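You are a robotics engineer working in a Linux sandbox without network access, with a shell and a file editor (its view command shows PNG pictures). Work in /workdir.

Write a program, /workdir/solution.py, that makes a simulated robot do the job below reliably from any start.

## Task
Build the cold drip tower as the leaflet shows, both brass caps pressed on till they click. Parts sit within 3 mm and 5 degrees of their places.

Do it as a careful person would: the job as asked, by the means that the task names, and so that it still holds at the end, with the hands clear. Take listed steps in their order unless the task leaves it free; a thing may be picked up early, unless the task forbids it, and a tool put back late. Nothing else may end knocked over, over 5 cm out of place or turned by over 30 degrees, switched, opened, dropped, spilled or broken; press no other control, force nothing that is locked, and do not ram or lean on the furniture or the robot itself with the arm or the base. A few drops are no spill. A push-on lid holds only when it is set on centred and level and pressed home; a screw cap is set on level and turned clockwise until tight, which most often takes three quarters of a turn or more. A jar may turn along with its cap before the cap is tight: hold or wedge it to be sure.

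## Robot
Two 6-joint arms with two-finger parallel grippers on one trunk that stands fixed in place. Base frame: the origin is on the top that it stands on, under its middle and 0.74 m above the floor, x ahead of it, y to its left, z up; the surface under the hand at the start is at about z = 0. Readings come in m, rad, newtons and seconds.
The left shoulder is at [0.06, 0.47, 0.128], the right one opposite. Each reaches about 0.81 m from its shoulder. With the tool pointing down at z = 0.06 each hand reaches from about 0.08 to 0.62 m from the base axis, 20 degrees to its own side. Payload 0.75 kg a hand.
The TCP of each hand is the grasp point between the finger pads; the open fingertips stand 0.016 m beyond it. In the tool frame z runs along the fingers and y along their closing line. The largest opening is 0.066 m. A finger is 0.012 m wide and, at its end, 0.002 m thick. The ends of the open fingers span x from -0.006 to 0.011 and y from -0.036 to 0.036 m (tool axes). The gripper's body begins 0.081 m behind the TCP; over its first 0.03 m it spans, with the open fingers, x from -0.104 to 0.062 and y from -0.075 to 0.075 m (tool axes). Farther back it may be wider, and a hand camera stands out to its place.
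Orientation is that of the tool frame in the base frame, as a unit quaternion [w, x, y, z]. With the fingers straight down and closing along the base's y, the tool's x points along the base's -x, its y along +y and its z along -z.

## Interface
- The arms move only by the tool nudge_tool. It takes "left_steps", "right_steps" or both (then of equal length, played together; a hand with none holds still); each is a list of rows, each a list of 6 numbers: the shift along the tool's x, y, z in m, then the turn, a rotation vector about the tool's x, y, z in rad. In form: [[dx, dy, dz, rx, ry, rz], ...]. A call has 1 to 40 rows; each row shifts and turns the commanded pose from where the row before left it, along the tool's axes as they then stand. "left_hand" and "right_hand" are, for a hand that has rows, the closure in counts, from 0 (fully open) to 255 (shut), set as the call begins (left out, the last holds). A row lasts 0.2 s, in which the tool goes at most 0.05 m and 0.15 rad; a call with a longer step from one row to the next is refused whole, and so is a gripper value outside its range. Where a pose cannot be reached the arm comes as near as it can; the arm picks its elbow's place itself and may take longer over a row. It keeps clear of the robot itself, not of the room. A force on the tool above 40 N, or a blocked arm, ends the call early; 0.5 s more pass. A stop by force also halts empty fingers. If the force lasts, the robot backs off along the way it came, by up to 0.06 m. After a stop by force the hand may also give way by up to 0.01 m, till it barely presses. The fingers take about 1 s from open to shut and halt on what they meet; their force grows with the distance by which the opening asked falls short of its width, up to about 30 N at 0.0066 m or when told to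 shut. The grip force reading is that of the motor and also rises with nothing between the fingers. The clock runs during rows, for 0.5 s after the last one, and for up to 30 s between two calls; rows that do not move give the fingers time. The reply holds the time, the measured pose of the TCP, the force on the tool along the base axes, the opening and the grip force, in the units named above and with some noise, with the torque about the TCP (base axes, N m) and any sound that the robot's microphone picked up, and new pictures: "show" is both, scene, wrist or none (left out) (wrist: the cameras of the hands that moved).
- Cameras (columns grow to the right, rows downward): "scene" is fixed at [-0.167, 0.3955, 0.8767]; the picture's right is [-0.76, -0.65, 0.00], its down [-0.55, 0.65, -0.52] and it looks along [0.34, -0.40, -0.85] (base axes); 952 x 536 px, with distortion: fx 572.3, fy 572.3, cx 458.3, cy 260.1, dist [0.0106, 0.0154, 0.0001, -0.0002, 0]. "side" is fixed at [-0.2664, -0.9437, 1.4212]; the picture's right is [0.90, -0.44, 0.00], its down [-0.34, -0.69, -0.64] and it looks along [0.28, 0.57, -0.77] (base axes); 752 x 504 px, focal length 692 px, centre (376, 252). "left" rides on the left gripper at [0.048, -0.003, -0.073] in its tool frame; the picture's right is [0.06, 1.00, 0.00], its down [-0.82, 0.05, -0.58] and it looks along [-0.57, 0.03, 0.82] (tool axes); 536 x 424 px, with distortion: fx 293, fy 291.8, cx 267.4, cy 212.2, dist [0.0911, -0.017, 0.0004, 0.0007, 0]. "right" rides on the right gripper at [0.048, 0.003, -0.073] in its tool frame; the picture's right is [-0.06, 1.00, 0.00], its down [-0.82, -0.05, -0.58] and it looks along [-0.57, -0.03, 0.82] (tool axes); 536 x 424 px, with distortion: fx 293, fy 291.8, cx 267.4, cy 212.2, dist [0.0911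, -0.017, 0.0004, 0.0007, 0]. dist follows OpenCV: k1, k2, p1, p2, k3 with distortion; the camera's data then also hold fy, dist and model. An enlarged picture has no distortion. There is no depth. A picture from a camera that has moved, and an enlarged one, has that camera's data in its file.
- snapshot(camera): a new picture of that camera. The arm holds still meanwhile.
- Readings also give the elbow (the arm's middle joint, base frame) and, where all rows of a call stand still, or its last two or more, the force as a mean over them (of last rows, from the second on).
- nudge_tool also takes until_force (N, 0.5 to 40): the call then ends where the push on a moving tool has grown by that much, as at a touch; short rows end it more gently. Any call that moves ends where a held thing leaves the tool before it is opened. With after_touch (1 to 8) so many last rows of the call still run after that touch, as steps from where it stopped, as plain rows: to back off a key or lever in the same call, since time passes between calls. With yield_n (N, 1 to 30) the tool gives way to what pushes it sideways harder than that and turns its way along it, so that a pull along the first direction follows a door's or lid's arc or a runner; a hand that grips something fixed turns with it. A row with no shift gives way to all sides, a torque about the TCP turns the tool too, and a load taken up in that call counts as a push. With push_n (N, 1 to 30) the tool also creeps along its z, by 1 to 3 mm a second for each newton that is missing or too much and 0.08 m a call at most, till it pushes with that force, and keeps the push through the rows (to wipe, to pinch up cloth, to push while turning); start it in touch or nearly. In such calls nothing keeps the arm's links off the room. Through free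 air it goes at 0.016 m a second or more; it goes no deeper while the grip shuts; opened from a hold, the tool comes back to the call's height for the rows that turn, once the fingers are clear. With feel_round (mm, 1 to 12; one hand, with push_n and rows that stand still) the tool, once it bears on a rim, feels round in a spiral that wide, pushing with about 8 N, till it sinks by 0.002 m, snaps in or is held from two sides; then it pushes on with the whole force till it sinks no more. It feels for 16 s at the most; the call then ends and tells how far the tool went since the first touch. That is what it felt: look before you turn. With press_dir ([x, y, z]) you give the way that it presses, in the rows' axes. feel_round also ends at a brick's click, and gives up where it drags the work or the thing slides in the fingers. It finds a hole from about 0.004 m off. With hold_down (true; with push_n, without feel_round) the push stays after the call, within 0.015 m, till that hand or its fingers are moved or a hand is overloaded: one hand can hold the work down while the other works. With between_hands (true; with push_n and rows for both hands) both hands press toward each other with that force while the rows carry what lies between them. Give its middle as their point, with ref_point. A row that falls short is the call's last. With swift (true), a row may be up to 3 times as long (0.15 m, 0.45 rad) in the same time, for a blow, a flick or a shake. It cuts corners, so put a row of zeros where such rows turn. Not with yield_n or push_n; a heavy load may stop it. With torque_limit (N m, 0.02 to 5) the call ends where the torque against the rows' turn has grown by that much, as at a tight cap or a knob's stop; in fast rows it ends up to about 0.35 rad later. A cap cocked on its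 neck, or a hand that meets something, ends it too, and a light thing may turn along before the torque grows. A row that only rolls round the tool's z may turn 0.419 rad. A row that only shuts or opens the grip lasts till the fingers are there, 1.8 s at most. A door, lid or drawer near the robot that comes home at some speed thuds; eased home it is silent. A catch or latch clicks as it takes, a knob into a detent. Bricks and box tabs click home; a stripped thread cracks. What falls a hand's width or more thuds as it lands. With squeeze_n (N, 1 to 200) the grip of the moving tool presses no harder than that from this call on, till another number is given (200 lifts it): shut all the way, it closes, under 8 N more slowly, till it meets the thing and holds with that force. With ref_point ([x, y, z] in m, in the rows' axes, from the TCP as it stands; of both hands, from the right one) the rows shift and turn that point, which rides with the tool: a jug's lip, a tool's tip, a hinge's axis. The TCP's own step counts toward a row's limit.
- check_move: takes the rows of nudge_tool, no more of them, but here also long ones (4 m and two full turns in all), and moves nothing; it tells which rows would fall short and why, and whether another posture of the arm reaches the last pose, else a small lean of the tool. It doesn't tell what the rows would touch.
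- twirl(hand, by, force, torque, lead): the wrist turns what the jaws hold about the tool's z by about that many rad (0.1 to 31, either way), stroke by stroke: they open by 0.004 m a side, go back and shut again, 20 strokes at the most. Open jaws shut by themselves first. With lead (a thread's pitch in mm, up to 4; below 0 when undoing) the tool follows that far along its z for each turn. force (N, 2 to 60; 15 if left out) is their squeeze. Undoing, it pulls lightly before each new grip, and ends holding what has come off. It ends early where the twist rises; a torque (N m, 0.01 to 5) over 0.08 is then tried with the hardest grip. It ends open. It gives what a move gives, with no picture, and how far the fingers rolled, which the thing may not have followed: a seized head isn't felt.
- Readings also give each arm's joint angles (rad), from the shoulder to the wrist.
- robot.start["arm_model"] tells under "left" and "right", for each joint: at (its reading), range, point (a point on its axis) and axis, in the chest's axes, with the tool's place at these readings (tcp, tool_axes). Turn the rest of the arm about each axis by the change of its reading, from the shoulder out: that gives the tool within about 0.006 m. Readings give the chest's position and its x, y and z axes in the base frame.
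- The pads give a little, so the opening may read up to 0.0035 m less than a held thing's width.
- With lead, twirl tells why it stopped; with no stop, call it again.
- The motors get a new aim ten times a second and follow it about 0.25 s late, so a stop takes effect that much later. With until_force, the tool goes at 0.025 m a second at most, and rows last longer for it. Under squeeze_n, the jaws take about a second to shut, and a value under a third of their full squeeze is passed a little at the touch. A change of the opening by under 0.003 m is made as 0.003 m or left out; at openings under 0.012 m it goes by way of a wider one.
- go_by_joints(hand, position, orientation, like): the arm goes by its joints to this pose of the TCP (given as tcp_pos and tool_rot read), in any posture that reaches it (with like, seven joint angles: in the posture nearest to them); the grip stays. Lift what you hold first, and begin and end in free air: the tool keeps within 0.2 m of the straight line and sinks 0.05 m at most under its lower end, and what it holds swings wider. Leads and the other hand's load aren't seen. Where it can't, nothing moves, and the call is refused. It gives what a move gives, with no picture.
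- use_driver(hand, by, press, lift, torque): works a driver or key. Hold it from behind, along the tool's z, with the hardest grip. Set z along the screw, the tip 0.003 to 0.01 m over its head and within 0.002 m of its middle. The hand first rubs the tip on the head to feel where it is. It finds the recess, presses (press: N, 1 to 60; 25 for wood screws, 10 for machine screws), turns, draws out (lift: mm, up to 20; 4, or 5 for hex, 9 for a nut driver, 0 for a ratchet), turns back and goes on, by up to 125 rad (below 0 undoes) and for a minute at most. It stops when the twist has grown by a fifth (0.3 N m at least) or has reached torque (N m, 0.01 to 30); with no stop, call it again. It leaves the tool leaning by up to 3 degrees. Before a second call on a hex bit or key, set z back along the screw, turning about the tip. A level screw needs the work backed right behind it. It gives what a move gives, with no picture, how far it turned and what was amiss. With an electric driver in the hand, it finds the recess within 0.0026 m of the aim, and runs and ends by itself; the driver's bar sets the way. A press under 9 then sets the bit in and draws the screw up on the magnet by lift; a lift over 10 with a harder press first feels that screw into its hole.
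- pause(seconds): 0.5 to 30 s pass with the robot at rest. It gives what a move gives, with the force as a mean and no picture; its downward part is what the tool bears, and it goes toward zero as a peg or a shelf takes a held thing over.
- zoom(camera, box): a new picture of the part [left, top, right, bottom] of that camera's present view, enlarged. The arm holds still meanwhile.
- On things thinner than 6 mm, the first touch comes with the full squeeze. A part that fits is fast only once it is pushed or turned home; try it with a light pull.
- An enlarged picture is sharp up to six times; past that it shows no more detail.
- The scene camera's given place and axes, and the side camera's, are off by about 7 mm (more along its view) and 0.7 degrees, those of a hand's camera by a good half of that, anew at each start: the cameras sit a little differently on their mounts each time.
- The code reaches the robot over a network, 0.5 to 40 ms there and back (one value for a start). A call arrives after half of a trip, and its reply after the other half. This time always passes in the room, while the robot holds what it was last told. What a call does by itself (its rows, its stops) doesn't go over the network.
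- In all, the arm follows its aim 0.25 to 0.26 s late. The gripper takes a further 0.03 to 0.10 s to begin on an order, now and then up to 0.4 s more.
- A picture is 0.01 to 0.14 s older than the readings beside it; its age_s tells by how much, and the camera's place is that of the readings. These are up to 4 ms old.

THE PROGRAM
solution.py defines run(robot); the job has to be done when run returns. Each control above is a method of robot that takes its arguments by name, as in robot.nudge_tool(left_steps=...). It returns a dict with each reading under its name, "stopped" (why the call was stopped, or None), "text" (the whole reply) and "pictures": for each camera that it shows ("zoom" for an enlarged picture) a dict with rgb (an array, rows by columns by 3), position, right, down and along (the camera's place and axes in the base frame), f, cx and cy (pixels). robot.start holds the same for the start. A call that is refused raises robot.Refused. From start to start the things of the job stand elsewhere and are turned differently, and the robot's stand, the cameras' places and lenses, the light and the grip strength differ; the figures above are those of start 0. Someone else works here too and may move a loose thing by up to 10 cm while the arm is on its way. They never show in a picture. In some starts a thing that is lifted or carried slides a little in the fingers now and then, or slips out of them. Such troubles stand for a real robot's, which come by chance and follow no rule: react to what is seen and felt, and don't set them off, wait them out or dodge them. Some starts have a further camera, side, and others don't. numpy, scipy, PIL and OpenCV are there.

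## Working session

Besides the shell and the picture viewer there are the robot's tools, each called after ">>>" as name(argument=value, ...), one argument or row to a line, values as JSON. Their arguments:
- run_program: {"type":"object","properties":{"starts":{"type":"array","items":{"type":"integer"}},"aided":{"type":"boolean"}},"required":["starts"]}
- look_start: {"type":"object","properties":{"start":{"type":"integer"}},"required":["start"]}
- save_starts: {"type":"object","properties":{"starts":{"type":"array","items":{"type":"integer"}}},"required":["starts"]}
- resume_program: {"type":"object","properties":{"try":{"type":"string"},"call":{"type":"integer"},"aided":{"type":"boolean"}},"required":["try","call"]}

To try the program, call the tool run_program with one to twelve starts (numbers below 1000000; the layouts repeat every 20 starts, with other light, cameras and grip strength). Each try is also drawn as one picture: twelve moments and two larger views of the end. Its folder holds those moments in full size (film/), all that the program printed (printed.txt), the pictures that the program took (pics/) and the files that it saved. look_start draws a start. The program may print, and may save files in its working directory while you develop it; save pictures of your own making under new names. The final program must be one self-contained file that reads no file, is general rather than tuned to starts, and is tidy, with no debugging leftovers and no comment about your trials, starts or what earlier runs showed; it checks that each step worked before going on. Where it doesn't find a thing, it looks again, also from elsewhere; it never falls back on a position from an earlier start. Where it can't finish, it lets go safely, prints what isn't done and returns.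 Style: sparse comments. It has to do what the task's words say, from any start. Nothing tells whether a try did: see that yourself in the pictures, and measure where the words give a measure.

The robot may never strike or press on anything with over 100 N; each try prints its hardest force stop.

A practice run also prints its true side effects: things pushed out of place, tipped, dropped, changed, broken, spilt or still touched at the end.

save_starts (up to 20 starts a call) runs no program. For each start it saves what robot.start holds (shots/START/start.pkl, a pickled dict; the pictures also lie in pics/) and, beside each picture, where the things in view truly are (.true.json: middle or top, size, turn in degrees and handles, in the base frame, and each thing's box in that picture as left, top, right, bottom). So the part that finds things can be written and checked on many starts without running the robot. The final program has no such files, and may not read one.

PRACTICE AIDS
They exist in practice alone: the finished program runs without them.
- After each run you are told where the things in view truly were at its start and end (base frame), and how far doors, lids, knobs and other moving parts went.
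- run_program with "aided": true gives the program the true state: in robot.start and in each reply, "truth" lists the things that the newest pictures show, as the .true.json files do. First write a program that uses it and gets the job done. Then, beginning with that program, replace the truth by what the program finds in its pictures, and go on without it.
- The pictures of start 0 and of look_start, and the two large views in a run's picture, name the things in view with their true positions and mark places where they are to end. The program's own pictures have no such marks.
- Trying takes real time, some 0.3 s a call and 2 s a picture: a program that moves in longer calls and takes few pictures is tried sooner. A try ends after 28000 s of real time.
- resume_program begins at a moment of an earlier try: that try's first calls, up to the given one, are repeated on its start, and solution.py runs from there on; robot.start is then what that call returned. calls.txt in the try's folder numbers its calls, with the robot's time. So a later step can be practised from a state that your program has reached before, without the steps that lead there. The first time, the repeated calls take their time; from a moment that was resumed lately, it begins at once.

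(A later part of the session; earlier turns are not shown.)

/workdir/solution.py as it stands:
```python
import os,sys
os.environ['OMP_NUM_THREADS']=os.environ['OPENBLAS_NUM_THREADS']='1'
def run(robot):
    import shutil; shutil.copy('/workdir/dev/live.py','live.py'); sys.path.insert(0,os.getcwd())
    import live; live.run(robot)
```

```bash
cd /workdir; cat dev/m[1-7].py > solution.py; cp solution.py dev/final_051.py; python3 -m py_compile solution.py && echo OK; awk 'length>120' solution.py; wc solution.py; grep -n "open(\|pickle\|imwrite\|np.save\|truth" solution.py | head; diff dev/final_041.py solution.py
```

```text
OK
 1958 12240 96619 solution.py
76a77,80
> def lean(T):
>     return np.degrees(np.arccos(np.clip(T[2, 2], -1, 1)))
> 
> 
860c864
<     'plunger': (8, (43.5,), 5), 'needle': (13, (68,), 5), 'cap': (20, (4,), 6),
---
>     'plunger': (8, (43.5,), 5), 'needle': (13, (68,), 5), 'cap': (20, (5,), 6),
877c881,882
<     tilt, height, shift = grid(TILTS, heights + SPARE.get(kind, ()), shifts).T
---
>     tilts = np.r_[TILTS, -2.3, 2.3] if kind == 'cap' else TILTS
>     tilt, height, shift = grid(tilts, heights + SPARE.get(kind, ()), shifts).T
881a887,889
>     if kind == 'cap':
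>         # Fingers that lie flat have to stay off the deck
>         height = height + 3 * np.sin(tilt) ** 4
895a904,907
> def poking(tips, heading, tilt):
>     return pointing(tips, heading, tilt) @ pose(finger(0, 1, [0])[0].mean(0) * [-1, 0, -1])
> 
> 
914a927,928
>     # Ways in which the top of the tower may have moved, by tipping over on its pins
>     sways = ()
933a948
>         solids += [(shape, M @ T, 0) for M in self.sways for shape, T, _ in solids if T[2, 3] > 0.1 and lean(T) < 20]
1022c1037
<             T = pointing(tips, heading, tilt) @ pose(finger(0, 1, [0])[0].mean(0) * [-1, 0, -1])
---
>             T = poking(tips, heading, tilt)
1324,1325c1339,1342
< def lean(T):
<     return np.degrees(np.arccos(np.clip(T[2, 2], -1, 1)))
---
> def hinge(height, angle):
>     """How posts that stand at this height move when they tip over the edges of their feet."""
>     edge = np.array([0, -11 * np.sign(angle), height]) * MM
>     return pose(edge, about(0, angle)) @ pose(-edge)
1390a1408,1425
>     def stands(self):
>         """Whether the last pictures showed the tower in its place; if not, either storey may have tipped."""
>         if self.present(*self.tower()):
>             return True
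>         base = self.where(self.base)
>         self.stale = True
>         self.sways = [base @ hinge(20, side * lower) @ hinge(114, side * upper) @ inv(base)
>                       for side in (-1, 1) for lower, upper in ((0.18, 0), (0, 0.2), (0.21, 0.2), (0.27, 0.27))]
>         return False
> 
>     def sway(self, deck):
>         """Looks round the tower and tells how this deck has tipped with it, or None."""
>         views = [view for hand in SIDE for view in self.circle(hand)]
>         stages, home = self.stages(deck, views), self.where(deck)
>         rating, T = max((self.match(deck, M @ home, stages, spread([3, 6, 4], [4, 1, 1]), 3)
>                          for M in [np.eye(4), *self.sways]), key=first)
>         return T @ inv(home) if rating > 0.3 and lean(T) > 5 else None
> 
1477a1513,1518
>     def mind_cone(self, cap):
>         """A cap that seems to hover upright is standing on its cone."""
>         T = self.where(cap)
>         if lean(T) < 15 and 4 * MM < self.room(T[None, :3, 3], 0, cap)[0] < 9 * MM:
>             self.set(cap, T @ pose(UP * 16 * MM, about(0, np.pi)), jiggle(cap, 1.5, 3))
> 
1490a1532
> ASTRAY = 'the tower is not where it was'
1556a1599,1627
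>     def straighten(self):
>         """If the tower has tipped, pushes it back by its highest deck; it stays in doubt till it is seen upright."""
>         deck = max((t for t in self.tower() if t.shape.slabs), key=lambda t: self.where(t)[2, 3])
>         M, sways, self.sways = None if deck is self.base else self.sway(deck), self.sways, ()
>         if M is None:
>             return
>         home = self.where(deck)
>         out = np.sign((inv(home) @ M @ home)[1, 3]) * np.array([0, 1, 0])
>         along, heading, tilt = grid((-30, 0, 30), np.arange(12) * np.pi / 6, (0, 0.4, 0.8)).T
>         edge = np.outer(along, [1, 0, 0]) + 28 * out - 3 * UP
>         entries = backed(poking(apply(M @ home, (edge + 22 * out) * MM), heading, tilt), [BACK, BACK / 2, 0])
>         exits = backed(poking(apply(home, (edge + 12 * out) * MM), heading, tilt), [0, BACK / 2, BACK])
>         costs = np.array([self.toll(hand, np.hstack([entries[:, 2:], exits]), 0) for hand in SIDE])
>         try:
>             self.sways = [M]
>             costs += [self.toll(hand, entries, 0) + abs(along) / 30 for hand in SIDE]
>             if not np.isfinite(costs).any():
>                 raise Trouble(ASTRAY)
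>             k, best = np.unravel_index(costs.argmin(), costs.shape)
>             hand = self.hand = list(SIDE)[k]
>             self.travel(hand, self.solve(hand, entries[best]), 0)
>             self.glide(hand, entries[best, -1])
>             self.sways = ()
>             slack = self.room(*self.balls(hand, self.solve(hand, exits[best, 0]), 0)).min()
>             self.glide(hand, shifted(exits[best, 0], -slack * home[:3, :3] @ out), 1.5 * MM)
>             self.glide(hand, exits[best, -1])
>         finally:
>             self.sways = sways
> 
1622a1694,1696
>             # Fingers that lie flat would drag along what they rest on
>             if lean(self.tcp(hand)) < 130:
>                 self.glide(hand, shifted(self.tcp(hand), UP * 6 * MM))
1760,1762c1834,1835
<         if not self.present(*self.tower()):
<             self.stale = True
<             raise Trouble('the tower is not where it was')
---
>         if not self.stands():
>             raise Trouble(ASTRAY)
1806c1879,1880
<         if slot.kind == 'cap' or (self.present(thing) and self.sits(slot, thing)):
---
>         seen = self.stands() and self.present(thing)
>         if slot.kind == 'cap' or (seen and self.sits(slot, thing)):
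1808c1882
<         if self.present(thing):
---
>         if seen:
1815a1890,1891
>         if self.sways:
>             return self.straighten()
1822c1898,1900
<             if slot.kind != 'cap' and self.sits(slot, thing):
---
>             if slot.kind == 'cap':
>                 self.mind_cone(thing)
>             elif self.sits(slot, thing):
1845c1923
<             self.shunned = []
---
>             self.shunned, troubles = [], []
1848c1926
<                     if slot.thing is None:
---
>                     if slot.thing is None and troubles.count(ASTRAY) < 4:
1851a1930
>                     troubles.append(str(trouble))
```

>>> run_program(
  starts=[149,150,152,153,154,155,156,157,158,159,160,161],
)

```text
start 149: the program ran to its end; ended at 682 s after 443 calls; force stops 0; side effects: none; picture: runs/051_start149/film.png
truly, at the start (base frame, m): drip tower base middle [0.255, -0.027, 0.017], turned 46.0 degrees; long dark post middle [0.368, 0.33, 0.064], turned -90.0 degrees; short pale post middle [0.366, -0.307, 0.057], turned -88.0 degrees; wooden deck middle [0.436, 0.265, 0.015], turned -90.0 degrees; long dark post middle [0.368, 0.27, 0.064], turned -90.0 degrees; short pale post middle [0.368, -0.367, 0.057], turned -88.0 degrees; wooden deck middle [0.434, -0.3, 0.015], turned -88.0 degrees; glass carafe middle [0.355, 0.134, 0.04], turned -172.0 degrees; white carafe lid middle [0.225, 0.268, 0.017], turned -36.0 degrees; amber coffee chamber middle [0.306, 0.43, 0.024], turned 175.0 degrees; filter plunger middle [0.233, 0.348, 0.037], turned 84.0 degrees; black chamber lid middle [0.146, 0.263, 0.007], turned -65.0 degrees; blue water glass middle [0.263, -0.22, 0.04], turned -88.0 degrees; drip needle middle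 [0.381, -0.167, 0.051], turned 175.0 degrees; blue lid middle [0.282, -0.348, 0.017], turned 167.0 degrees; brass cap middle [0.331, 0.231, 0.021], turned 46.0 degrees
truly, at the end (base frame, m): drip tower base middle [0.255, -0.027, 0.017], turned 46.0 degrees; long dark post middle [0.305, 0.025, 0.074], turned -120.0 degrees; short pale post middle [0.205, -0.079, 0.161], turned -23.0 degrees; wooden deck middle [0.255, -0.027, 0.109], turned -134.0 degrees; long dark post middle [0.205, -0.079, 0.074], turned 175.0 degrees; short pale post middle [0.306, 0.025, 0.161], turned -55.0 degrees; wooden deck middle [0.256, -0.027, 0.189], turned -134.0 degrees; glass carafe middle [0.256, -0.027, 0.044], turned -178.0 degrees; white carafe lid middle [0.256, -0.028, 0.075], turned -8.0 degrees; amber coffee chamber middle [0.255, -0.028, 0.129], turned -18.0 degrees; filter plunger middle [0.255, -0.028, 0.145], turned -34.0 degrees; black chamber lid middle [0.256, -0.028, 0.157], turned 16.0 degrees; blue water glass middle [0.256, -0.026, 0.212], turned -79.0 degrees; drip needle middle [0.257, -0.026, 0.219], turned -136.0 degrees; blue lid middle [0.256, -0.027, 0.243], turned -77.0 degrees; brass cap middle [0.306, 0.025, 0.205], turned -14.0 degrees
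The tower is built and both caps have clicked.

start 150: the program ran to its end; ended at 720 s after 472 calls; force stops 0; side effects: none; picture: runs/051_start150/film.png
truly, at the start (base frame, m): drip tower base middle [0.307, -0.021, 0.017], turned 141.0 degrees; long dark post middle [0.368, 0.33, 0.064], turned -90.0 degrees; short pale post middle [0.368, -0.31, 0.057], turned -90.0 degrees; wooden deck middle [0.436, 0.265, 0.015], turned -90.0 degrees; long dark post middle [0.368, 0.27, 0.064], turned -90.0 degrees; short pale post middle [0.368, -0.37, 0.057], turned -90.0 degrees; wooden deck middle [0.436, -0.305, 0.015], turned -90.0 degrees; glass carafe middle [0.32, 0.131, 0.04], turned 108.0 degrees; white carafe lid middle [0.152, 0.295, 0.007], turned 146.0 degrees; amber coffee chamber middle [0.286, 0.361, 0.037], turned -4.0 degrees; filter plunger middle [0.293, 0.22, 0.037], turned 22.0 degrees; black chamber lid middle [0.233, 0.285, 0.017], turned -90.0 degrees; blue water glass middle [0.243, -0.174, 0.04], turned -178.0 degrees; drip needle middle [0.333, -0.174, 0.051], turned 92.0 degrees; blue lid middle [0.272, -0.389, 0.017], turned -143.0 degrees; brass cap middle [0.297, 0.286, 0.021], turned -118.0 degrees
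truly, at the end (base frame, m): drip tower base middle [0.307, -0.021, 0.017], turned 141.0 degrees; long dark post middle [0.251, 0.024, 0.074], turned -127.0 degrees; short pale post middle [0.362, -0.066, 0.161], turned -58.0 degrees; wooden deck middle [0.307, -0.021, 0.189], turned -39.0 degrees; long dark post middle [0.362, -0.067, 0.074], turned -140.0 degrees; short pale post middle [0.252, 0.024, 0.161], turned -24.0 degrees; wooden deck middle [0.308, -0.021, 0.109], turned 141.0 degrees; glass carafe middle [0.307, -0.02, 0.044], turned 92.0 degrees; white carafe lid middle [0.307, -0.021, 0.075], turned -104.0 degrees; amber coffee chamber middle [0.307, -0.021, 0.129], turned -31.0 degrees; filter plunger middle [0.307, -0.022, 0.145], turned -27.0 degrees; black chamber lid middle [0.306, -0.021, 0.157], turned -37.0 degrees; blue water glass middle [0.307, -0.02, 0.212], turned 140.0 degrees; drip needle middle [0.307, -0.02, 0.219], turned 78.0 degrees; blue lid middle [0.307, -0.021, 0.243], turned 137.0 degrees; brass cap middle [0.252, 0.024, 0.205], turned -97.0 degrees
cap: the cap is not where it was
The tower is built and both caps have clicked.

start 152: the program ran to its end; ended at 711 s after 457 calls; force stops 0; side effects: none; picture: runs/051_start152/film.png
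truly, at the start (base frame, m): drip tower base middle [0.285, 0.033, 0.017], turned -93.0 degrees; long dark post middle [0.368, 0.38, 0.064], turned -90.0 degrees; short pale post middle [0.368, -0.26, 0.057], turned -90.0 degrees; wooden deck middle [0.436, 0.315, 0.015], turned -90.0 degrees; long dark post middle [0.368, 0.32, 0.064], turned -90.0 degrees; short pale post middle [0.368, -0.32, 0.057], turned -90.0 degrees; wooden deck middle [0.436, -0.255, 0.015], turned -90.0 degrees; glass carafe middle [0.363, 0.22, 0.04], turned -90.0 degrees; white carafe lid middle [0.215, 0.269, 0.017], turned -179.0 degrees; amber coffee chamber middle [0.266, 0.475, 0.024], turned -180.0 degrees; filter plunger middle [0.294, 0.179, 0.037], turned 102.0 degrees; black chamber lid middle [0.233, 0.335, 0.017], turned -90.0 degrees; blue water glass middle [0.162, -0.026, 0.03], turned 179.0 degrees; drip needle middle [0.36, -0.166, 0.051], turned -171.0 degrees; blue lid middle [0.304, -0.361, 0.015], turned -149.0 degrees; brass cap middle [0.289, 0.232, 0.021], turned 169.0 degrees
truly, at the end (base frame, m): drip tower base middle [0.285, 0.033, 0.017], turned -93.0 degrees; long dark post middle [0.282, -0.039, 0.074], turned -144.0 degrees; short pale post middle [0.282, -0.039, 0.161], turned -53.0 degrees; wooden deck middle [0.285, 0.032, 0.189], turned -93.0 degrees; long dark post middle [0.289, 0.105, 0.074], turned -119.0 degrees; short pale post middle [0.289, 0.104, 0.161], turned -76.0 degrees; wooden deck middle [0.286, 0.032, 0.109], turned 87.0 degrees; glass carafe middle [0.286, 0.033, 0.044], turned -114.0 degrees; white carafe lid middle [0.287, 0.033, 0.075], turned -149.0 degrees; amber coffee chamber middle [0.286, 0.032, 0.129], turned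 -7.0 degrees; filter plunger middle [0.287, 0.031, 0.145], turned 60.0 degrees; black chamber lid middle [0.286, 0.031, 0.157], turned 153.0 degrees; blue water glass middle [0.285, 0.033, 0.212], turned 162.0 degrees; drip needle middle [0.285, 0.033, 0.219], turned -176.0 degrees; blue lid middle [0.285, 0.033, 0.243], turned -4.0 degrees; brass cap middle [0.289, 0.104, 0.205], turned 140.0 degrees
The tower is built and both caps have clicked.

start 153: the program ran to its end; ended at 747 s after 479 calls; force stops 0; side effects: none; picture: runs/051_start153/film.png
truly, at the start (base frame, m): drip tower base middle [0.26, 0.032, 0.017], turned -5.0 degrees; long dark post middle [0.368, 0.33, 0.064], turned -90.0 degrees; short pale post middle [0.368, -0.31, 0.057], turned -90.0 degrees; wooden deck middle [0.448, 0.341, 0.015], turned -91.0 degrees; long dark post middle [0.368, 0.27, 0.064], turned -90.0 degrees; short pale post middle [0.368, -0.37, 0.057], turned -90.0 degrees; wooden deck middle [0.442, -0.39, 0.015], turned 104.0 degrees; glass carafe middle [0.416, 0.189, 0.04], turned -13.0 degrees; white carafe lid middle [0.248, 0.139, 0.017], turned -59.0 degrees; amber coffee chamber middle [0.213, 0.335, 0.037], turned 55.0 degrees; filter plunger middle [0.293, 0.245, 0.037], turned -90.0 degrees; black chamber lid middle [0.139, 0.257, 0.007], turned 57.0 degrees; blue water glass middle [0.209, -0.088, 0.03], turned 124.0 degrees; drip needle middle [0.332, -0.185, 0.051], turned 91.0 degrees; blue lid middle [0.279, -0.37, 0.017], turned -104.0 degrees; brass cap middle [0.403, 0.09, 0.01], turned -127.0 degrees
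truly, at the end (base frame, m): drip tower base middle [0.26, 0.032, 0.017], turned -5.0 degrees; long dark post middle [0.332, 0.026, 0.074], turned -118.0 degrees; short pale post middle [0.332, 0.025, 0.161], turned -28.0 degrees; wooden deck middle [0.26, 0.032, 0.189], turned -5.0 degrees; long dark post middle [0.189, 0.038, 0.074], turned -132.0 degrees; short pale post middle [0.189, 0.038, 0.161], turned 24.0 degrees; wooden deck middle [0.261, 0.032, 0.109], turned 175.0 degrees; glass carafe middle [0.26, 0.032, 0.044], turned -45.0 degrees; white carafe lid middle [0.26, 0.031, 0.075], turned -100.0 degrees; amber coffee chamber middle [0.261, 0.032, 0.129], turned -43.0 degrees; filter plunger middle [0.261, 0.031, 0.145], turned -113.0 degrees; black chamber lid middle [0.261, 0.032, 0.157], turned 152.0 degrees; blue water glass middle [0.259, 0.032, 0.212], turned 92.0 degrees; drip needle middle [0.26, 0.032, 0.219], turned 154.0 degrees; blue lid middle [0.259, 0.031, 0.243], turned 11.0 degrees; brass cap middle [0.189, 0.038, 0.205], turned 79.0 degrees
deck: the move was cut short: stopped in row 6 (right hand): the held thing left the tool; the commanded pose is now the measured one
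The tower is built and both caps have clicked.

start 154: the program ran to its end; ended at 669 s after 444 calls; force stops 0; side effects: none; picture: runs/051_start154/film.png
truly, at the start (base frame, m): drip tower base middle [0.23, -0.007, 0.017], turned -99.0 degrees; long dark post middle [0.368, 0.33, 0.064], turned -90.0 degrees; short pale post middle [0.368, -0.31, 0.057], turned -90.0 degrees; wooden deck middle [0.465, 0.315, 0.015], turned 109.0 degrees; long dark post middle [0.368, 0.27, 0.064], turned -90.0 degrees; short pale post middle [0.368, -0.37, 0.057], turned -90.0 degrees; wooden deck middle [0.436, -0.305, 0.015], turned -90.0 degrees; glass carafe middle [0.363, 0.17, 0.04], turned -90.0 degrees; white carafe lid middle [0.191, 0.24, 0.013], turned 72.0 degrees; amber coffee chamber middle [0.305, 0.428, 0.024], turned -3.0 degrees; filter plunger middle [0.307, 0.258, 0.037], turned -172.0 degrees; black chamber lid middle [0.216, 0.327, 0.017], turned -126.0 degrees; blue water glass middle [0.177, -0.158, 0.03], turned 89.0 degrees; drip needle middle [0.278, -0.393, 0.051], turned -95.0 degrees; blue lid middle [0.267, -0.294, 0.017], turned -124.0 degrees; brass cap middle [0.306, 0.162, 0.021], turned 151.0 degrees
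truly, at the end (base frame, m): drip tower base middle [0.23, -0.007, 0.017], turned -99.0 degrees; long dark post middle [0.242, 0.064, 0.074], turned -137.0 degrees; short pale post middle [0.218, -0.078, 0.161], turned -47.0 degrees; wooden deck middle [0.23, -0.007, 0.109], turned 81.0 degrees; long dark post middle [0.218, -0.078, 0.074], turned -178.0 degrees; short pale post middle [0.242, 0.064, 0.161], turned -54.0 degrees; wooden deck middle [0.231, -0.006, 0.189], turned -100.0 degrees; glass carafe middle [0.231, -0.008, 0.044], turned -108.0 degrees; white carafe lid middle [0.23, -0.008, 0.075], turned 174.0 degrees; amber coffee chamber middle [0.229, -0.007, 0.129], turned 92.0 degrees; filter plunger middle [0.23, -0.007, 0.145], turned 167.0 degrees; black chamber lid middle [0.23, -0.006, 0.157], turned -74.0 degrees; blue water glass middle [0.23, -0.006, 0.212], turned 73.0 degrees; drip needle middle [0.23, -0.006, 0.219], turned -85.0 degrees; blue lid middle [0.229, -0.006, 0.243], turned -149.0 degrees; brass cap middle [0.218, -0.078, 0.205], turned 152.0 degrees
The tower is built and both caps have clicked.

start 155: the program ran to its end; ended at 671 s after 450 calls; force stops 0; side effects: none; picture: runs/051_start155/film.png
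truly, at the start (base frame, m): drip tower base middle [0.329, -0.068, 0.017], turned -10.0 degrees; long dark post middle [0.368, 0.33, 0.064], turned -90.0 degrees; short pale post middle [0.368, -0.31, 0.057], turned -90.0 degrees; wooden deck middle [0.436, 0.265, 0.015], turned -90.0 degrees; long dark post middle [0.368, 0.27, 0.064], turned -90.0 degrees; short pale post middle [0.368, -0.37, 0.057], turned -90.0 degrees; wooden deck middle [0.461, -0.367, 0.015], turned -111.0 degrees; glass carafe middle [0.378, 0.103, 0.037], turned 28.0 degrees; white carafe lid middle [0.267, 0.182, 0.017], turned -81.0 degrees; amber coffee chamber middle [0.293, 0.325, 0.037], turned -90.0 degrees; filter plunger middle [0.293, 0.245, 0.037], turned -90.0 degrees; black chamber lid middle [0.205, 0.268, 0.017], turned 158.0 degrees; blue water glass middle [0.268, -0.22, 0.04], turned -90.0 degrees; drip needle middle [0.325, -0.222, 0.051], turned -8.0 degrees; blue lid middle [0.279, -0.304, 0.017], turned -96.0 degrees; brass cap middle [0.441, 0.118, 0.021], turned 96.0 degrees
truly, at the end (base frame, m): drip tower base middle [0.329, -0.068, 0.017], turned -10.0 degrees; long dark post middle [0.258, -0.055, 0.074], turned -142.0 degrees; short pale post middle [0.258, -0.055, 0.161], turned -51.0 degrees; wooden deck middle [0.329, -0.069, 0.109], turned -10.0 degrees; long dark post middle [0.4, -0.081, 0.074], turned -136.0 degrees; short pale post middle [0.399, -0.081, 0.161], turned -57.0 degrees; wooden deck middle [0.329, -0.068, 0.189], turned 170.0 degrees; glass carafe middle [0.328, -0.069, 0.044], turned 51.0 degrees; white carafe lid middle [0.328, -0.069, 0.075], turned -82.0 degrees; amber coffee chamber middle [0.33, -0.068, 0.129], turned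 -176.0 degrees; filter plunger middle [0.33, -0.068, 0.145], turned -69.0 degrees; black chamber lid middle [0.329, -0.068, 0.157], turned -136.0 degrees; blue water glass middle [0.329, -0.067, 0.212], turned -39.0 degrees; drip needle middle [0.329, -0.067, 0.219], turned 29.0 degrees; blue lid middle [0.328, -0.067, 0.243], turned -15.0 degrees; brass cap middle [0.258, -0.055, 0.205], turned 30.0 degrees
The tower is built and both caps have clicked.

start 156: the program ran to its end; ended at 778 s after 498 calls; force stops 0; side effects: none; picture: runs/051_start156/film.png
truly, at the start (base frame, m): drip tower base middle [0.306, -0.084, 0.017], turned 179.0 degrees; long dark post middle [0.368, 0.33, 0.064], turned -90.0 degrees; short pale post middle [0.368, -0.31, 0.057], turned -90.0 degrees; wooden deck middle [0.436, 0.265, 0.015], turned -90.0 degrees; long dark post middle [0.368, 0.27, 0.064], turned -90.0 degrees; short pale post middle [0.368, -0.37, 0.057], turned -90.0 degrees; wooden deck middle [0.462, -0.38, 0.015], turned -60.0 degrees; glass carafe middle [0.379, 0.124, 0.04], turned -32.0 degrees; white carafe lid middle [0.226, 0.141, 0.017], turned -125.0 degrees; amber coffee chamber middle [0.293, 0.325, 0.037], turned -90.0 degrees; filter plunger middle [0.293, 0.245, 0.037], turned -90.0 degrees; black chamber lid middle [0.189, 0.285, 0.013], turned -53.0 degrees; blue water glass middle [0.141, -0.044, 0.03], turned -47.0 degrees; drip needle middle [0.295, -0.394, 0.051], turned 167.0 degrees; blue lid middle [0.268, -0.33, 0.017], turned -90.0 degrees; brass cap middle [0.371, 0.236, 0.021], turned -87.0 degrees
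truly, at the end (base frame, m): drip tower base middle [0.306, -0.084, 0.017], turned 179.0 degrees; long dark post middle [0.378, -0.086, 0.074], turned -99.0 degrees; short pale post middle [0.234, -0.083, 0.161], turned -60.0 degrees; wooden deck middle [0.306, -0.085, 0.189], turned -1.0 degrees; long dark post middle [0.234, -0.083, 0.074], turned -138.0 degrees; short pale post middle [0.377, -0.086, 0.161], turned -51.0 degrees; wooden deck middle [0.306, -0.085, 0.109], turned 179.0 degrees; glass carafe middle [0.306, -0.085, 0.044], turned -38.0 degrees; white carafe lid middle [0.307, -0.084, 0.075], turned 175.0 degrees; amber coffee chamber middle [0.307, -0.084, 0.129], turned -80.0 degrees; filter plunger middle [0.307, -0.083, 0.145], turned -73.0 degrees; black chamber lid middle [0.306, -0.084, 0.157], turned 60.0 degrees; blue water glass middle [0.307, -0.085, 0.212], turned -8.0 degrees; drip needle middle [0.306, -0.085, 0.219], turned 163.0 degrees; blue lid middle [0.306, -0.085, 0.243], turned -129.0 degrees; brass cap middle [0.234, -0.083, 0.205], turned -130.0 degrees
cap: it does not click
The tower is built and both caps have clicked.

start 157: the program ran to its end; ended at 741 s after 479 calls; force stops 0; side effects: none; picture: runs/051_start157/film.png
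truly, at the start (base frame, m): drip tower base middle [0.304, -0.001, 0.017], turned -31.0 degrees; long dark post middle [0.368, 0.33, 0.064], turned -90.0 degrees; short pale post middle [0.368, -0.31, 0.057], turned -90.0 degrees; wooden deck middle [0.436, 0.265, 0.015], turned -90.0 degrees; long dark post middle [0.368, 0.27, 0.064], turned -90.0 degrees; short pale post middle [0.368, -0.37, 0.057], turned -90.0 degrees; wooden deck middle [0.436, -0.305, 0.015], turned -90.0 degrees; glass carafe middle [0.363, 0.17, 0.04], turned -90.0 degrees; white carafe lid middle [0.282, 0.167, 0.017], turned -92.0 degrees; amber coffee chamber middle [0.293, 0.325, 0.037], turned -90.0 degrees; filter plunger middle [0.293, 0.245, 0.037], turned -90.0 degrees; black chamber lid middle [0.178, 0.217, 0.007], turned -95.0 degrees; blue water glass middle [0.158, -0.157, 0.03], turned 66.0 degrees; drip needle middle [0.329, -0.205, 0.051], turned 126.0 degrees; blue lid middle [0.268, -0.33, 0.017], turned -90.0 degrees; brass cap middle [0.447, 0.117, 0.021], turned 103.0 degrees
truly, at the end (base frame, m): drip tower base middle [0.304, -0.001, 0.017], turned -31.0 degrees; long dark post middle [0.366, -0.039, 0.074], turned -108.0 degrees; short pale post middle [0.243, 0.036, 0.161], turned -18.0 degrees; wooden deck middle [0.305, -0.002, 0.189], turned 149.0 degrees; long dark post middle [0.243, 0.036, 0.074], turned -126.0 degrees; short pale post middle [0.366, -0.039, 0.161], turned -45.0 degrees; wooden deck middle [0.305, -0.001, 0.109], turned 149.0 degrees; glass carafe middle [0.305, -0.002, 0.044], turned -104.0 degrees; white carafe lid middle [0.304, -0.002, 0.075], turned -102.0 degrees; amber coffee chamber middle [0.305, -0.001, 0.129], turned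 -130.0 degrees; filter plunger middle [0.305, -0.002, 0.145], turned -87.0 degrees; black chamber lid middle [0.305, -0.002, 0.157], turned 16.0 degrees; blue water glass middle [0.305, -0.003, 0.212], turned 8.0 degrees; drip needle middle [0.304, -0.003, 0.219], turned 113.0 degrees; blue lid middle [0.304, -0.003, 0.243], turned 5.0 degrees; brass cap middle [0.243, 0.036, 0.205], turned 57.0 degrees
deck: the deck is not where it was
The tower is built and both caps have clicked.

start 158: the program ran to its end; ended at 663 s after 448 calls; force stops 0; side effects: none; picture: runs/051_start158/film.png
truly, at the start (base frame, m): drip tower base middle [0.296, 0.0, 0.017], turned 6.0 degrees; long dark post middle [0.368, 0.38, 0.064], turned -90.0 degrees; short pale post middle [0.369, -0.25, 0.057], turned -89.0 degrees; wooden deck middle [0.436, 0.315, 0.015], turned -90.0 degrees; long dark post middle [0.368, 0.32, 0.064], turned -90.0 degrees; short pale post middle [0.37, -0.31, 0.057], turned -89.0 degrees; wooden deck middle [0.479, -0.325, 0.014], turned -123.0 degrees; glass carafe middle [0.363, 0.22, 0.04], turned -90.0 degrees; white carafe lid middle [0.269, 0.179, 0.017], turned -53.0 degrees; amber coffee chamber middle [0.293, 0.375, 0.037], turned -90.0 degrees; filter plunger middle [0.293, 0.295, 0.037], turned -90.0 degrees; black chamber lid middle [0.182, 0.347, 0.009], turned 55.0 degrees; blue water glass middle [0.136, 0.021, 0.03], turned -161.0 degrees; drip needle middle [0.327, -0.137, 0.051], turned 114.0 degrees; blue lid middle [0.294, -0.343, 0.017], turned -133.0 degrees; brass cap middle [0.423, 0.167, 0.021], turned 90.0 degrees
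truly, at the end (base frame, m): drip tower base middle [0.296, 0.0, 0.017], turned 6.0 degrees; long dark post middle [0.368, 0.008, 0.074], turned -122.0 degrees; short pale post middle [0.368, 0.008, 0.161], turned -99.0 degrees; wooden deck middle [0.297, 0.0, 0.109], turned 6.0 degrees; long dark post middle [0.225, -0.008, 0.074], turned -170.0 degrees; short pale post middle [0.225, -0.007, 0.161], turned -32.0 degrees; wooden deck middle [0.296, 0.0, 0.189], turned -174.0 degrees; glass carafe middle [0.297, 0.0, 0.044], turned -118.0 degrees; white carafe lid middle [0.297, 0.0, 0.075], turned -89.0 degrees; amber coffee chamber middle [0.296, 0.0, 0.129], turned -117.0 degrees; filter plunger middle [0.296, -0.001, 0.145], turned -75.0 degrees; black chamber lid middle [0.296, -0.001, 0.157], turned 173.0 degrees; blue water glass middle [0.296, 0.0, 0.212], turned -131.0 degrees; drip needle middle [0.297, 0.0, 0.219], turned 90.0 degrees; blue lid middle [0.296, -0.001, 0.243], turned 173.0 degrees; brass cap middle [0.368, 0.008, 0.205], turned 20.0 degrees
The tower is built and both caps have clicked.

start 159: the program ran to its end; ended at 730 s after 484 calls; force stops 0; side effects: none; picture: runs/051_start159/film.png
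truly, at the start (base frame, m): drip tower base middle [0.333, -0.022, 0.017], turned 107.0 degrees; long dark post middle [0.368, 0.33, 0.064], turned -90.0 degrees; short pale post middle [0.368, -0.31, 0.057], turned -90.0 degrees; wooden deck middle [0.436, 0.265, 0.015], turned -90.0 degrees; long dark post middle [0.368, 0.27, 0.064], turned -90.0 degrees; short pale post middle [0.368, -0.37, 0.057], turned -90.0 degrees; wooden deck middle [0.436, -0.305, 0.015], turned -90.0 degrees; glass carafe middle [0.363, 0.17, 0.04], turned -90.0 degrees; white carafe lid middle [0.147, 0.238, 0.007], turned 167.0 degrees; amber coffee chamber middle [0.293, 0.325, 0.037], turned -90.0 degrees; filter plunger middle [0.293, 0.245, 0.037], turned -90.0 degrees; black chamber lid middle [0.197, 0.324, 0.015], turned 122.0 degrees; blue water glass middle [0.184, -0.096, 0.03], turned 173.0 degrees; drip needle middle [0.281, -0.41, 0.041], turned 179.0 degrees; blue lid middle [0.331, -0.205, 0.017], turned 171.0 degrees; brass cap middle [0.306, 0.167, 0.021], turned 108.0 degrees
truly, at the end (base frame, m): drip tower base middle [0.333, -0.022, 0.017], turned 107.0 degrees; long dark post middle [0.353, -0.091, 0.074], turned -150.0 degrees; short pale post middle [0.312, 0.048, 0.161], turned -26.0 degrees; wooden deck middle [0.333, -0.022, 0.109], turned -73.0 degrees; long dark post middle [0.312, 0.047, 0.074], turned -116.0 degrees; short pale post middle [0.353, -0.09, 0.161], turned -53.0 degrees; wooden deck middle [0.333, -0.021, 0.189], turned -73.0 degrees; glass carafe middle [0.333, -0.021, 0.044], turned -109.0 degrees; white carafe lid middle [0.333, -0.022, 0.075], turned -121.0 degrees; amber coffee chamber middle [0.332, -0.021, 0.129], turned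 -135.0 degrees; filter plunger middle [0.332, -0.022, 0.145], turned -139.0 degrees; black chamber lid middle [0.332, -0.021, 0.157], turned -97.0 degrees; blue water glass middle [0.333, -0.021, 0.212], turned 135.0 degrees; drip needle middle [0.334, -0.022, 0.219], turned -62.0 degrees; blue lid middle [0.333, -0.021, 0.243], turned -129.0 degrees; brass cap middle [0.312, 0.048, 0.205], turned 54.0 degrees
cap: it does not click
The tower is built and both caps have clicked.

start 160: the program ran to its end; ended at 728 s after 458 calls; force stops 0; side effects: none; picture: runs/051_start160/film.png
truly, at the start (base frame, m): drip tower base middle [0.186, -0.062, 0.017], turned -9.0 degrees; long dark post middle [0.318, 0.33, 0.064], turned -90.0 degrees; short pale post middle [0.318, -0.31, 0.057], turned -90.0 degrees; wooden deck middle [0.386, 0.265, 0.015], turned -90.0 degrees; long dark post middle [0.318, 0.27, 0.064], turned -90.0 degrees; short pale post middle [0.318, -0.37, 0.057], turned -90.0 degrees; wooden deck middle [0.384, -0.233, 0.015], turned 88.0 degrees; glass carafe middle [0.327, 0.099, 0.037], turned 5.0 degrees; white carafe lid middle [0.176, 0.228, 0.017], turned 79.0 degrees; amber coffee chamber middle [0.212, 0.351, 0.037], turned 123.0 degrees; filter plunger middle [0.244, 0.196, 0.037], turned -97.0 degrees; black chamber lid middle [0.124, 0.298, 0.007], turned -166.0 degrees; blue water glass middle [0.218, -0.22, 0.04], turned -90.0 degrees; drip needle middle [0.291, -0.225, 0.051], turned -32.0 degrees; blue lid middle [0.241, -0.34, 0.017], turned -90.0 degrees; brass cap middle [0.399, 0.105, 0.011], turned 115.0 degrees
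truly, at the end (base frame, m): drip tower base middle [0.186, -0.062, 0.017], turned -9.0 degrees; long dark post middle [0.257, -0.074, 0.074], turned -143.0 degrees; short pale post middle [0.115, -0.051, 0.161], turned 44.0 degrees; wooden deck middle [0.186, -0.063, 0.189], turned 171.0 degrees; long dark post middle [0.115, -0.051, 0.074], turned 109.0 degrees; short pale post middle [0.256, -0.074, 0.161], turned -49.0 degrees; wooden deck middle [0.186, -0.062, 0.109], turned 171.0 degrees; glass carafe middle [0.185, -0.062, 0.044], turned -33.0 degrees; white carafe lid middle [0.185, -0.063, 0.075], turned 92.0 degrees; amber coffee chamber middle [0.185, -0.062, 0.129], turned -59.0 degrees; filter plunger middle [0.186, -0.063, 0.145], turned -101.0 degrees; black chamber lid middle [0.186, -0.063, 0.157], turned -114.0 degrees; blue water glass middle [0.185, -0.062, 0.212], turned -61.0 degrees; drip needle middle [0.184, -0.061, 0.219], turned 31.0 degrees; blue lid middle [0.184, -0.061, 0.243], turned 51.0 degrees; brass cap middle [0.256, -0.074, 0.205], turned 118.0 degrees
The tower is built and both caps have clicked.

start 161: the program ran to its end; ended at 854 s after 537 calls; force stops 0; side effects: none; picture: runs/051_start161/film.png
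truly, at the start (base frame, m): drip tower base middle [0.245, -0.008, 0.017], turned -149.0 degrees; long dark post middle [0.368, 0.33, 0.064], turned -90.0 degrees; short pale post middle [0.368, -0.31, 0.057], turned -90.0 degrees; wooden deck middle [0.436, 0.265, 0.015], turned -90.0 degrees; long dark post middle [0.368, 0.27, 0.064], turned -90.0 degrees; short pale post middle [0.368, -0.37, 0.057], turned -90.0 degrees; wooden deck middle [0.469, -0.4, 0.014], turned 115.0 degrees; glass carafe middle [0.363, 0.17, 0.04], turned -90.0 degrees; white carafe lid middle [0.147, 0.3, 0.007], turned -120.0 degrees; amber coffee chamber middle [0.288, 0.36, 0.037], turned -81.0 degrees; filter plunger middle [0.293, 0.245, 0.037], turned -90.0 degrees; black chamber lid middle [0.272, 0.18, 0.017], turned 151.0 degrees; blue water glass middle [0.268, -0.22, 0.04], turned -90.0 degrees; drip needle middle [0.353, -0.413, 0.041], turned -75.0 degrees; blue lid middle [0.285, -0.391, 0.017], turned 138.0 degrees; brass cap middle [0.397, 0.098, 0.01], turned -3.0 degrees
truly, at the end (base frame, m): drip tower base middle [0.245, -0.008, 0.017], turned -149.0 degrees; long dark post middle [0.183, -0.045, 0.074], turned -176.0 degrees; short pale post middle [0.184, -0.045, 0.161], turned 8.0 degrees; wooden deck middle [0.244, -0.007, 0.109], turned -149.0 degrees; long dark post middle [0.307, 0.03, 0.074], turned -100.0 degrees; short pale post middle [0.307, 0.03, 0.161], turned -77.0 degrees; wooden deck middle [0.245, -0.008, 0.189], turned -149.0 degrees; glass carafe middle [0.245, -0.007, 0.044], turned -33.0 degrees; white carafe lid middle [0.244, -0.008, 0.075], turned -22.0 degrees; amber coffee chamber middle [0.244, -0.008, 0.129], turned -139.0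 degrees; filter plunger middle [0.244, -0.008, 0.145], turned -93.0 degrees; black chamber lid middle [0.244, -0.008, 0.157], turned 139.0 degrees; blue water glass middle [0.245, -0.007, 0.212], turned -41.0 degrees; drip needle middle [0.245, -0.008, 0.219], turned -44.0 degrees; blue lid middle [0.244, -0.007, 0.243], turned 64.0 degrees; brass cap middle [0.184, -0.045, 0.205], turned -22.0 degrees
carafe: the move was cut short: stopped in row 9 (left hand): the held thing left the tool; the commanded pose is now the measured one
deck: the deck is not where it was
The tower is built and both caps have clicked.
```

```bash
cd /workdir; ls runs/051_start161 | head; for s in 149 150 152 153 154 155 156 157 158 159 160 161; do echo "== $s: clicks $(grep -ci click runs/051_start$s/calls.txt)"; cat runs/051_start$s/printed.txt | head -5; done; head -c 800 runs/051_start161/calls.txt; cmp solution.py dev/final_051.py && echo same
```

```text
calls.txt
film
film.png
pics
printed.txt
solution.py
== 149: clicks 0
The tower is built and both caps have clicked.
== 150: clicks 0
cap: the cap is not where it was
The tower is built and both caps have clicked.
== 152: clicks 0
The tower is built and both caps have clicked.
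== 153: clicks 0
deck: the move was cut short: stopped in row 6 (right hand): the held thing left the tool; the commanded pose is now the measured one
The tower is built and both caps have clicked.
== 154: clicks 0
The tower is built and both caps have clicked.
== 155: clicks 0
The tower is built and both caps have clicked.
== 156: clicks 0
cap: it does not click
The tower is built and both caps have clicked.
== 157: clicks 0
deck: the deck is not where it was
The tower is built and both caps have clicked.
== 158: clicks 0
The tower is built and both caps have clicked.
== 159: clicks 0
cap: it does not click
The tower is built and both caps have clicked.
== 160: clicks 0
The tower is built and both caps have clicked.
== 161: clicks 0
carafe: the move was cut short: stopped in row 9 (left hand): the held thing left the tool; the commanded pose is now the measured one
deck: the deck is not where it was
The tower is built and both caps have clicked.
1 0.8 s go_by_joints
2 1.6 s go_by_joints
3 5.5 s nudge_tool
4 5.5 s snapshot
5 5.6 s snapshot
6 9.9 s nudge_tool
7 9.9 s snapshot
8 10.0 s snapshot
9 13.1 s nudge_tool
10 13.2 s snapshot
11 13.2 s snapshot
12 15.2 s nudge_tool
13 15.2 s snapshot
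14 15.2 s snapshot
15 17.4 s nudge_tool
16 17.4 s snapshot
17 17.4 s snapshot
18 20.2 s nudge_tool
19 20.2 s snapshot
20 20.2 s snapshot
21 23.4 s nudge_tool
22 23.4 s snapshot
23 23.4 s snapshot
24 26.8 s nudge_tool
25 26.8 s snapshot
26 26.8 s snapshot
27 28.8 s nudge_tool
28 28.8 s snapshot
29 28.9 s snapshot
30 31.0 s nudge_tool
31 31.0 s snapshot
32 31.1 s snapshot
33 32.6 s nudge_tool
34 32.6 s snapshot
35 32.7 s snapshot
36 66.2 s nudge_tool
37 66.2 s snapshot
38 68.8 s nudge_tool
39 68.8 s snapshot
40 71.0 s nudge_tool
41 72.0 s nudge_toolsame
```

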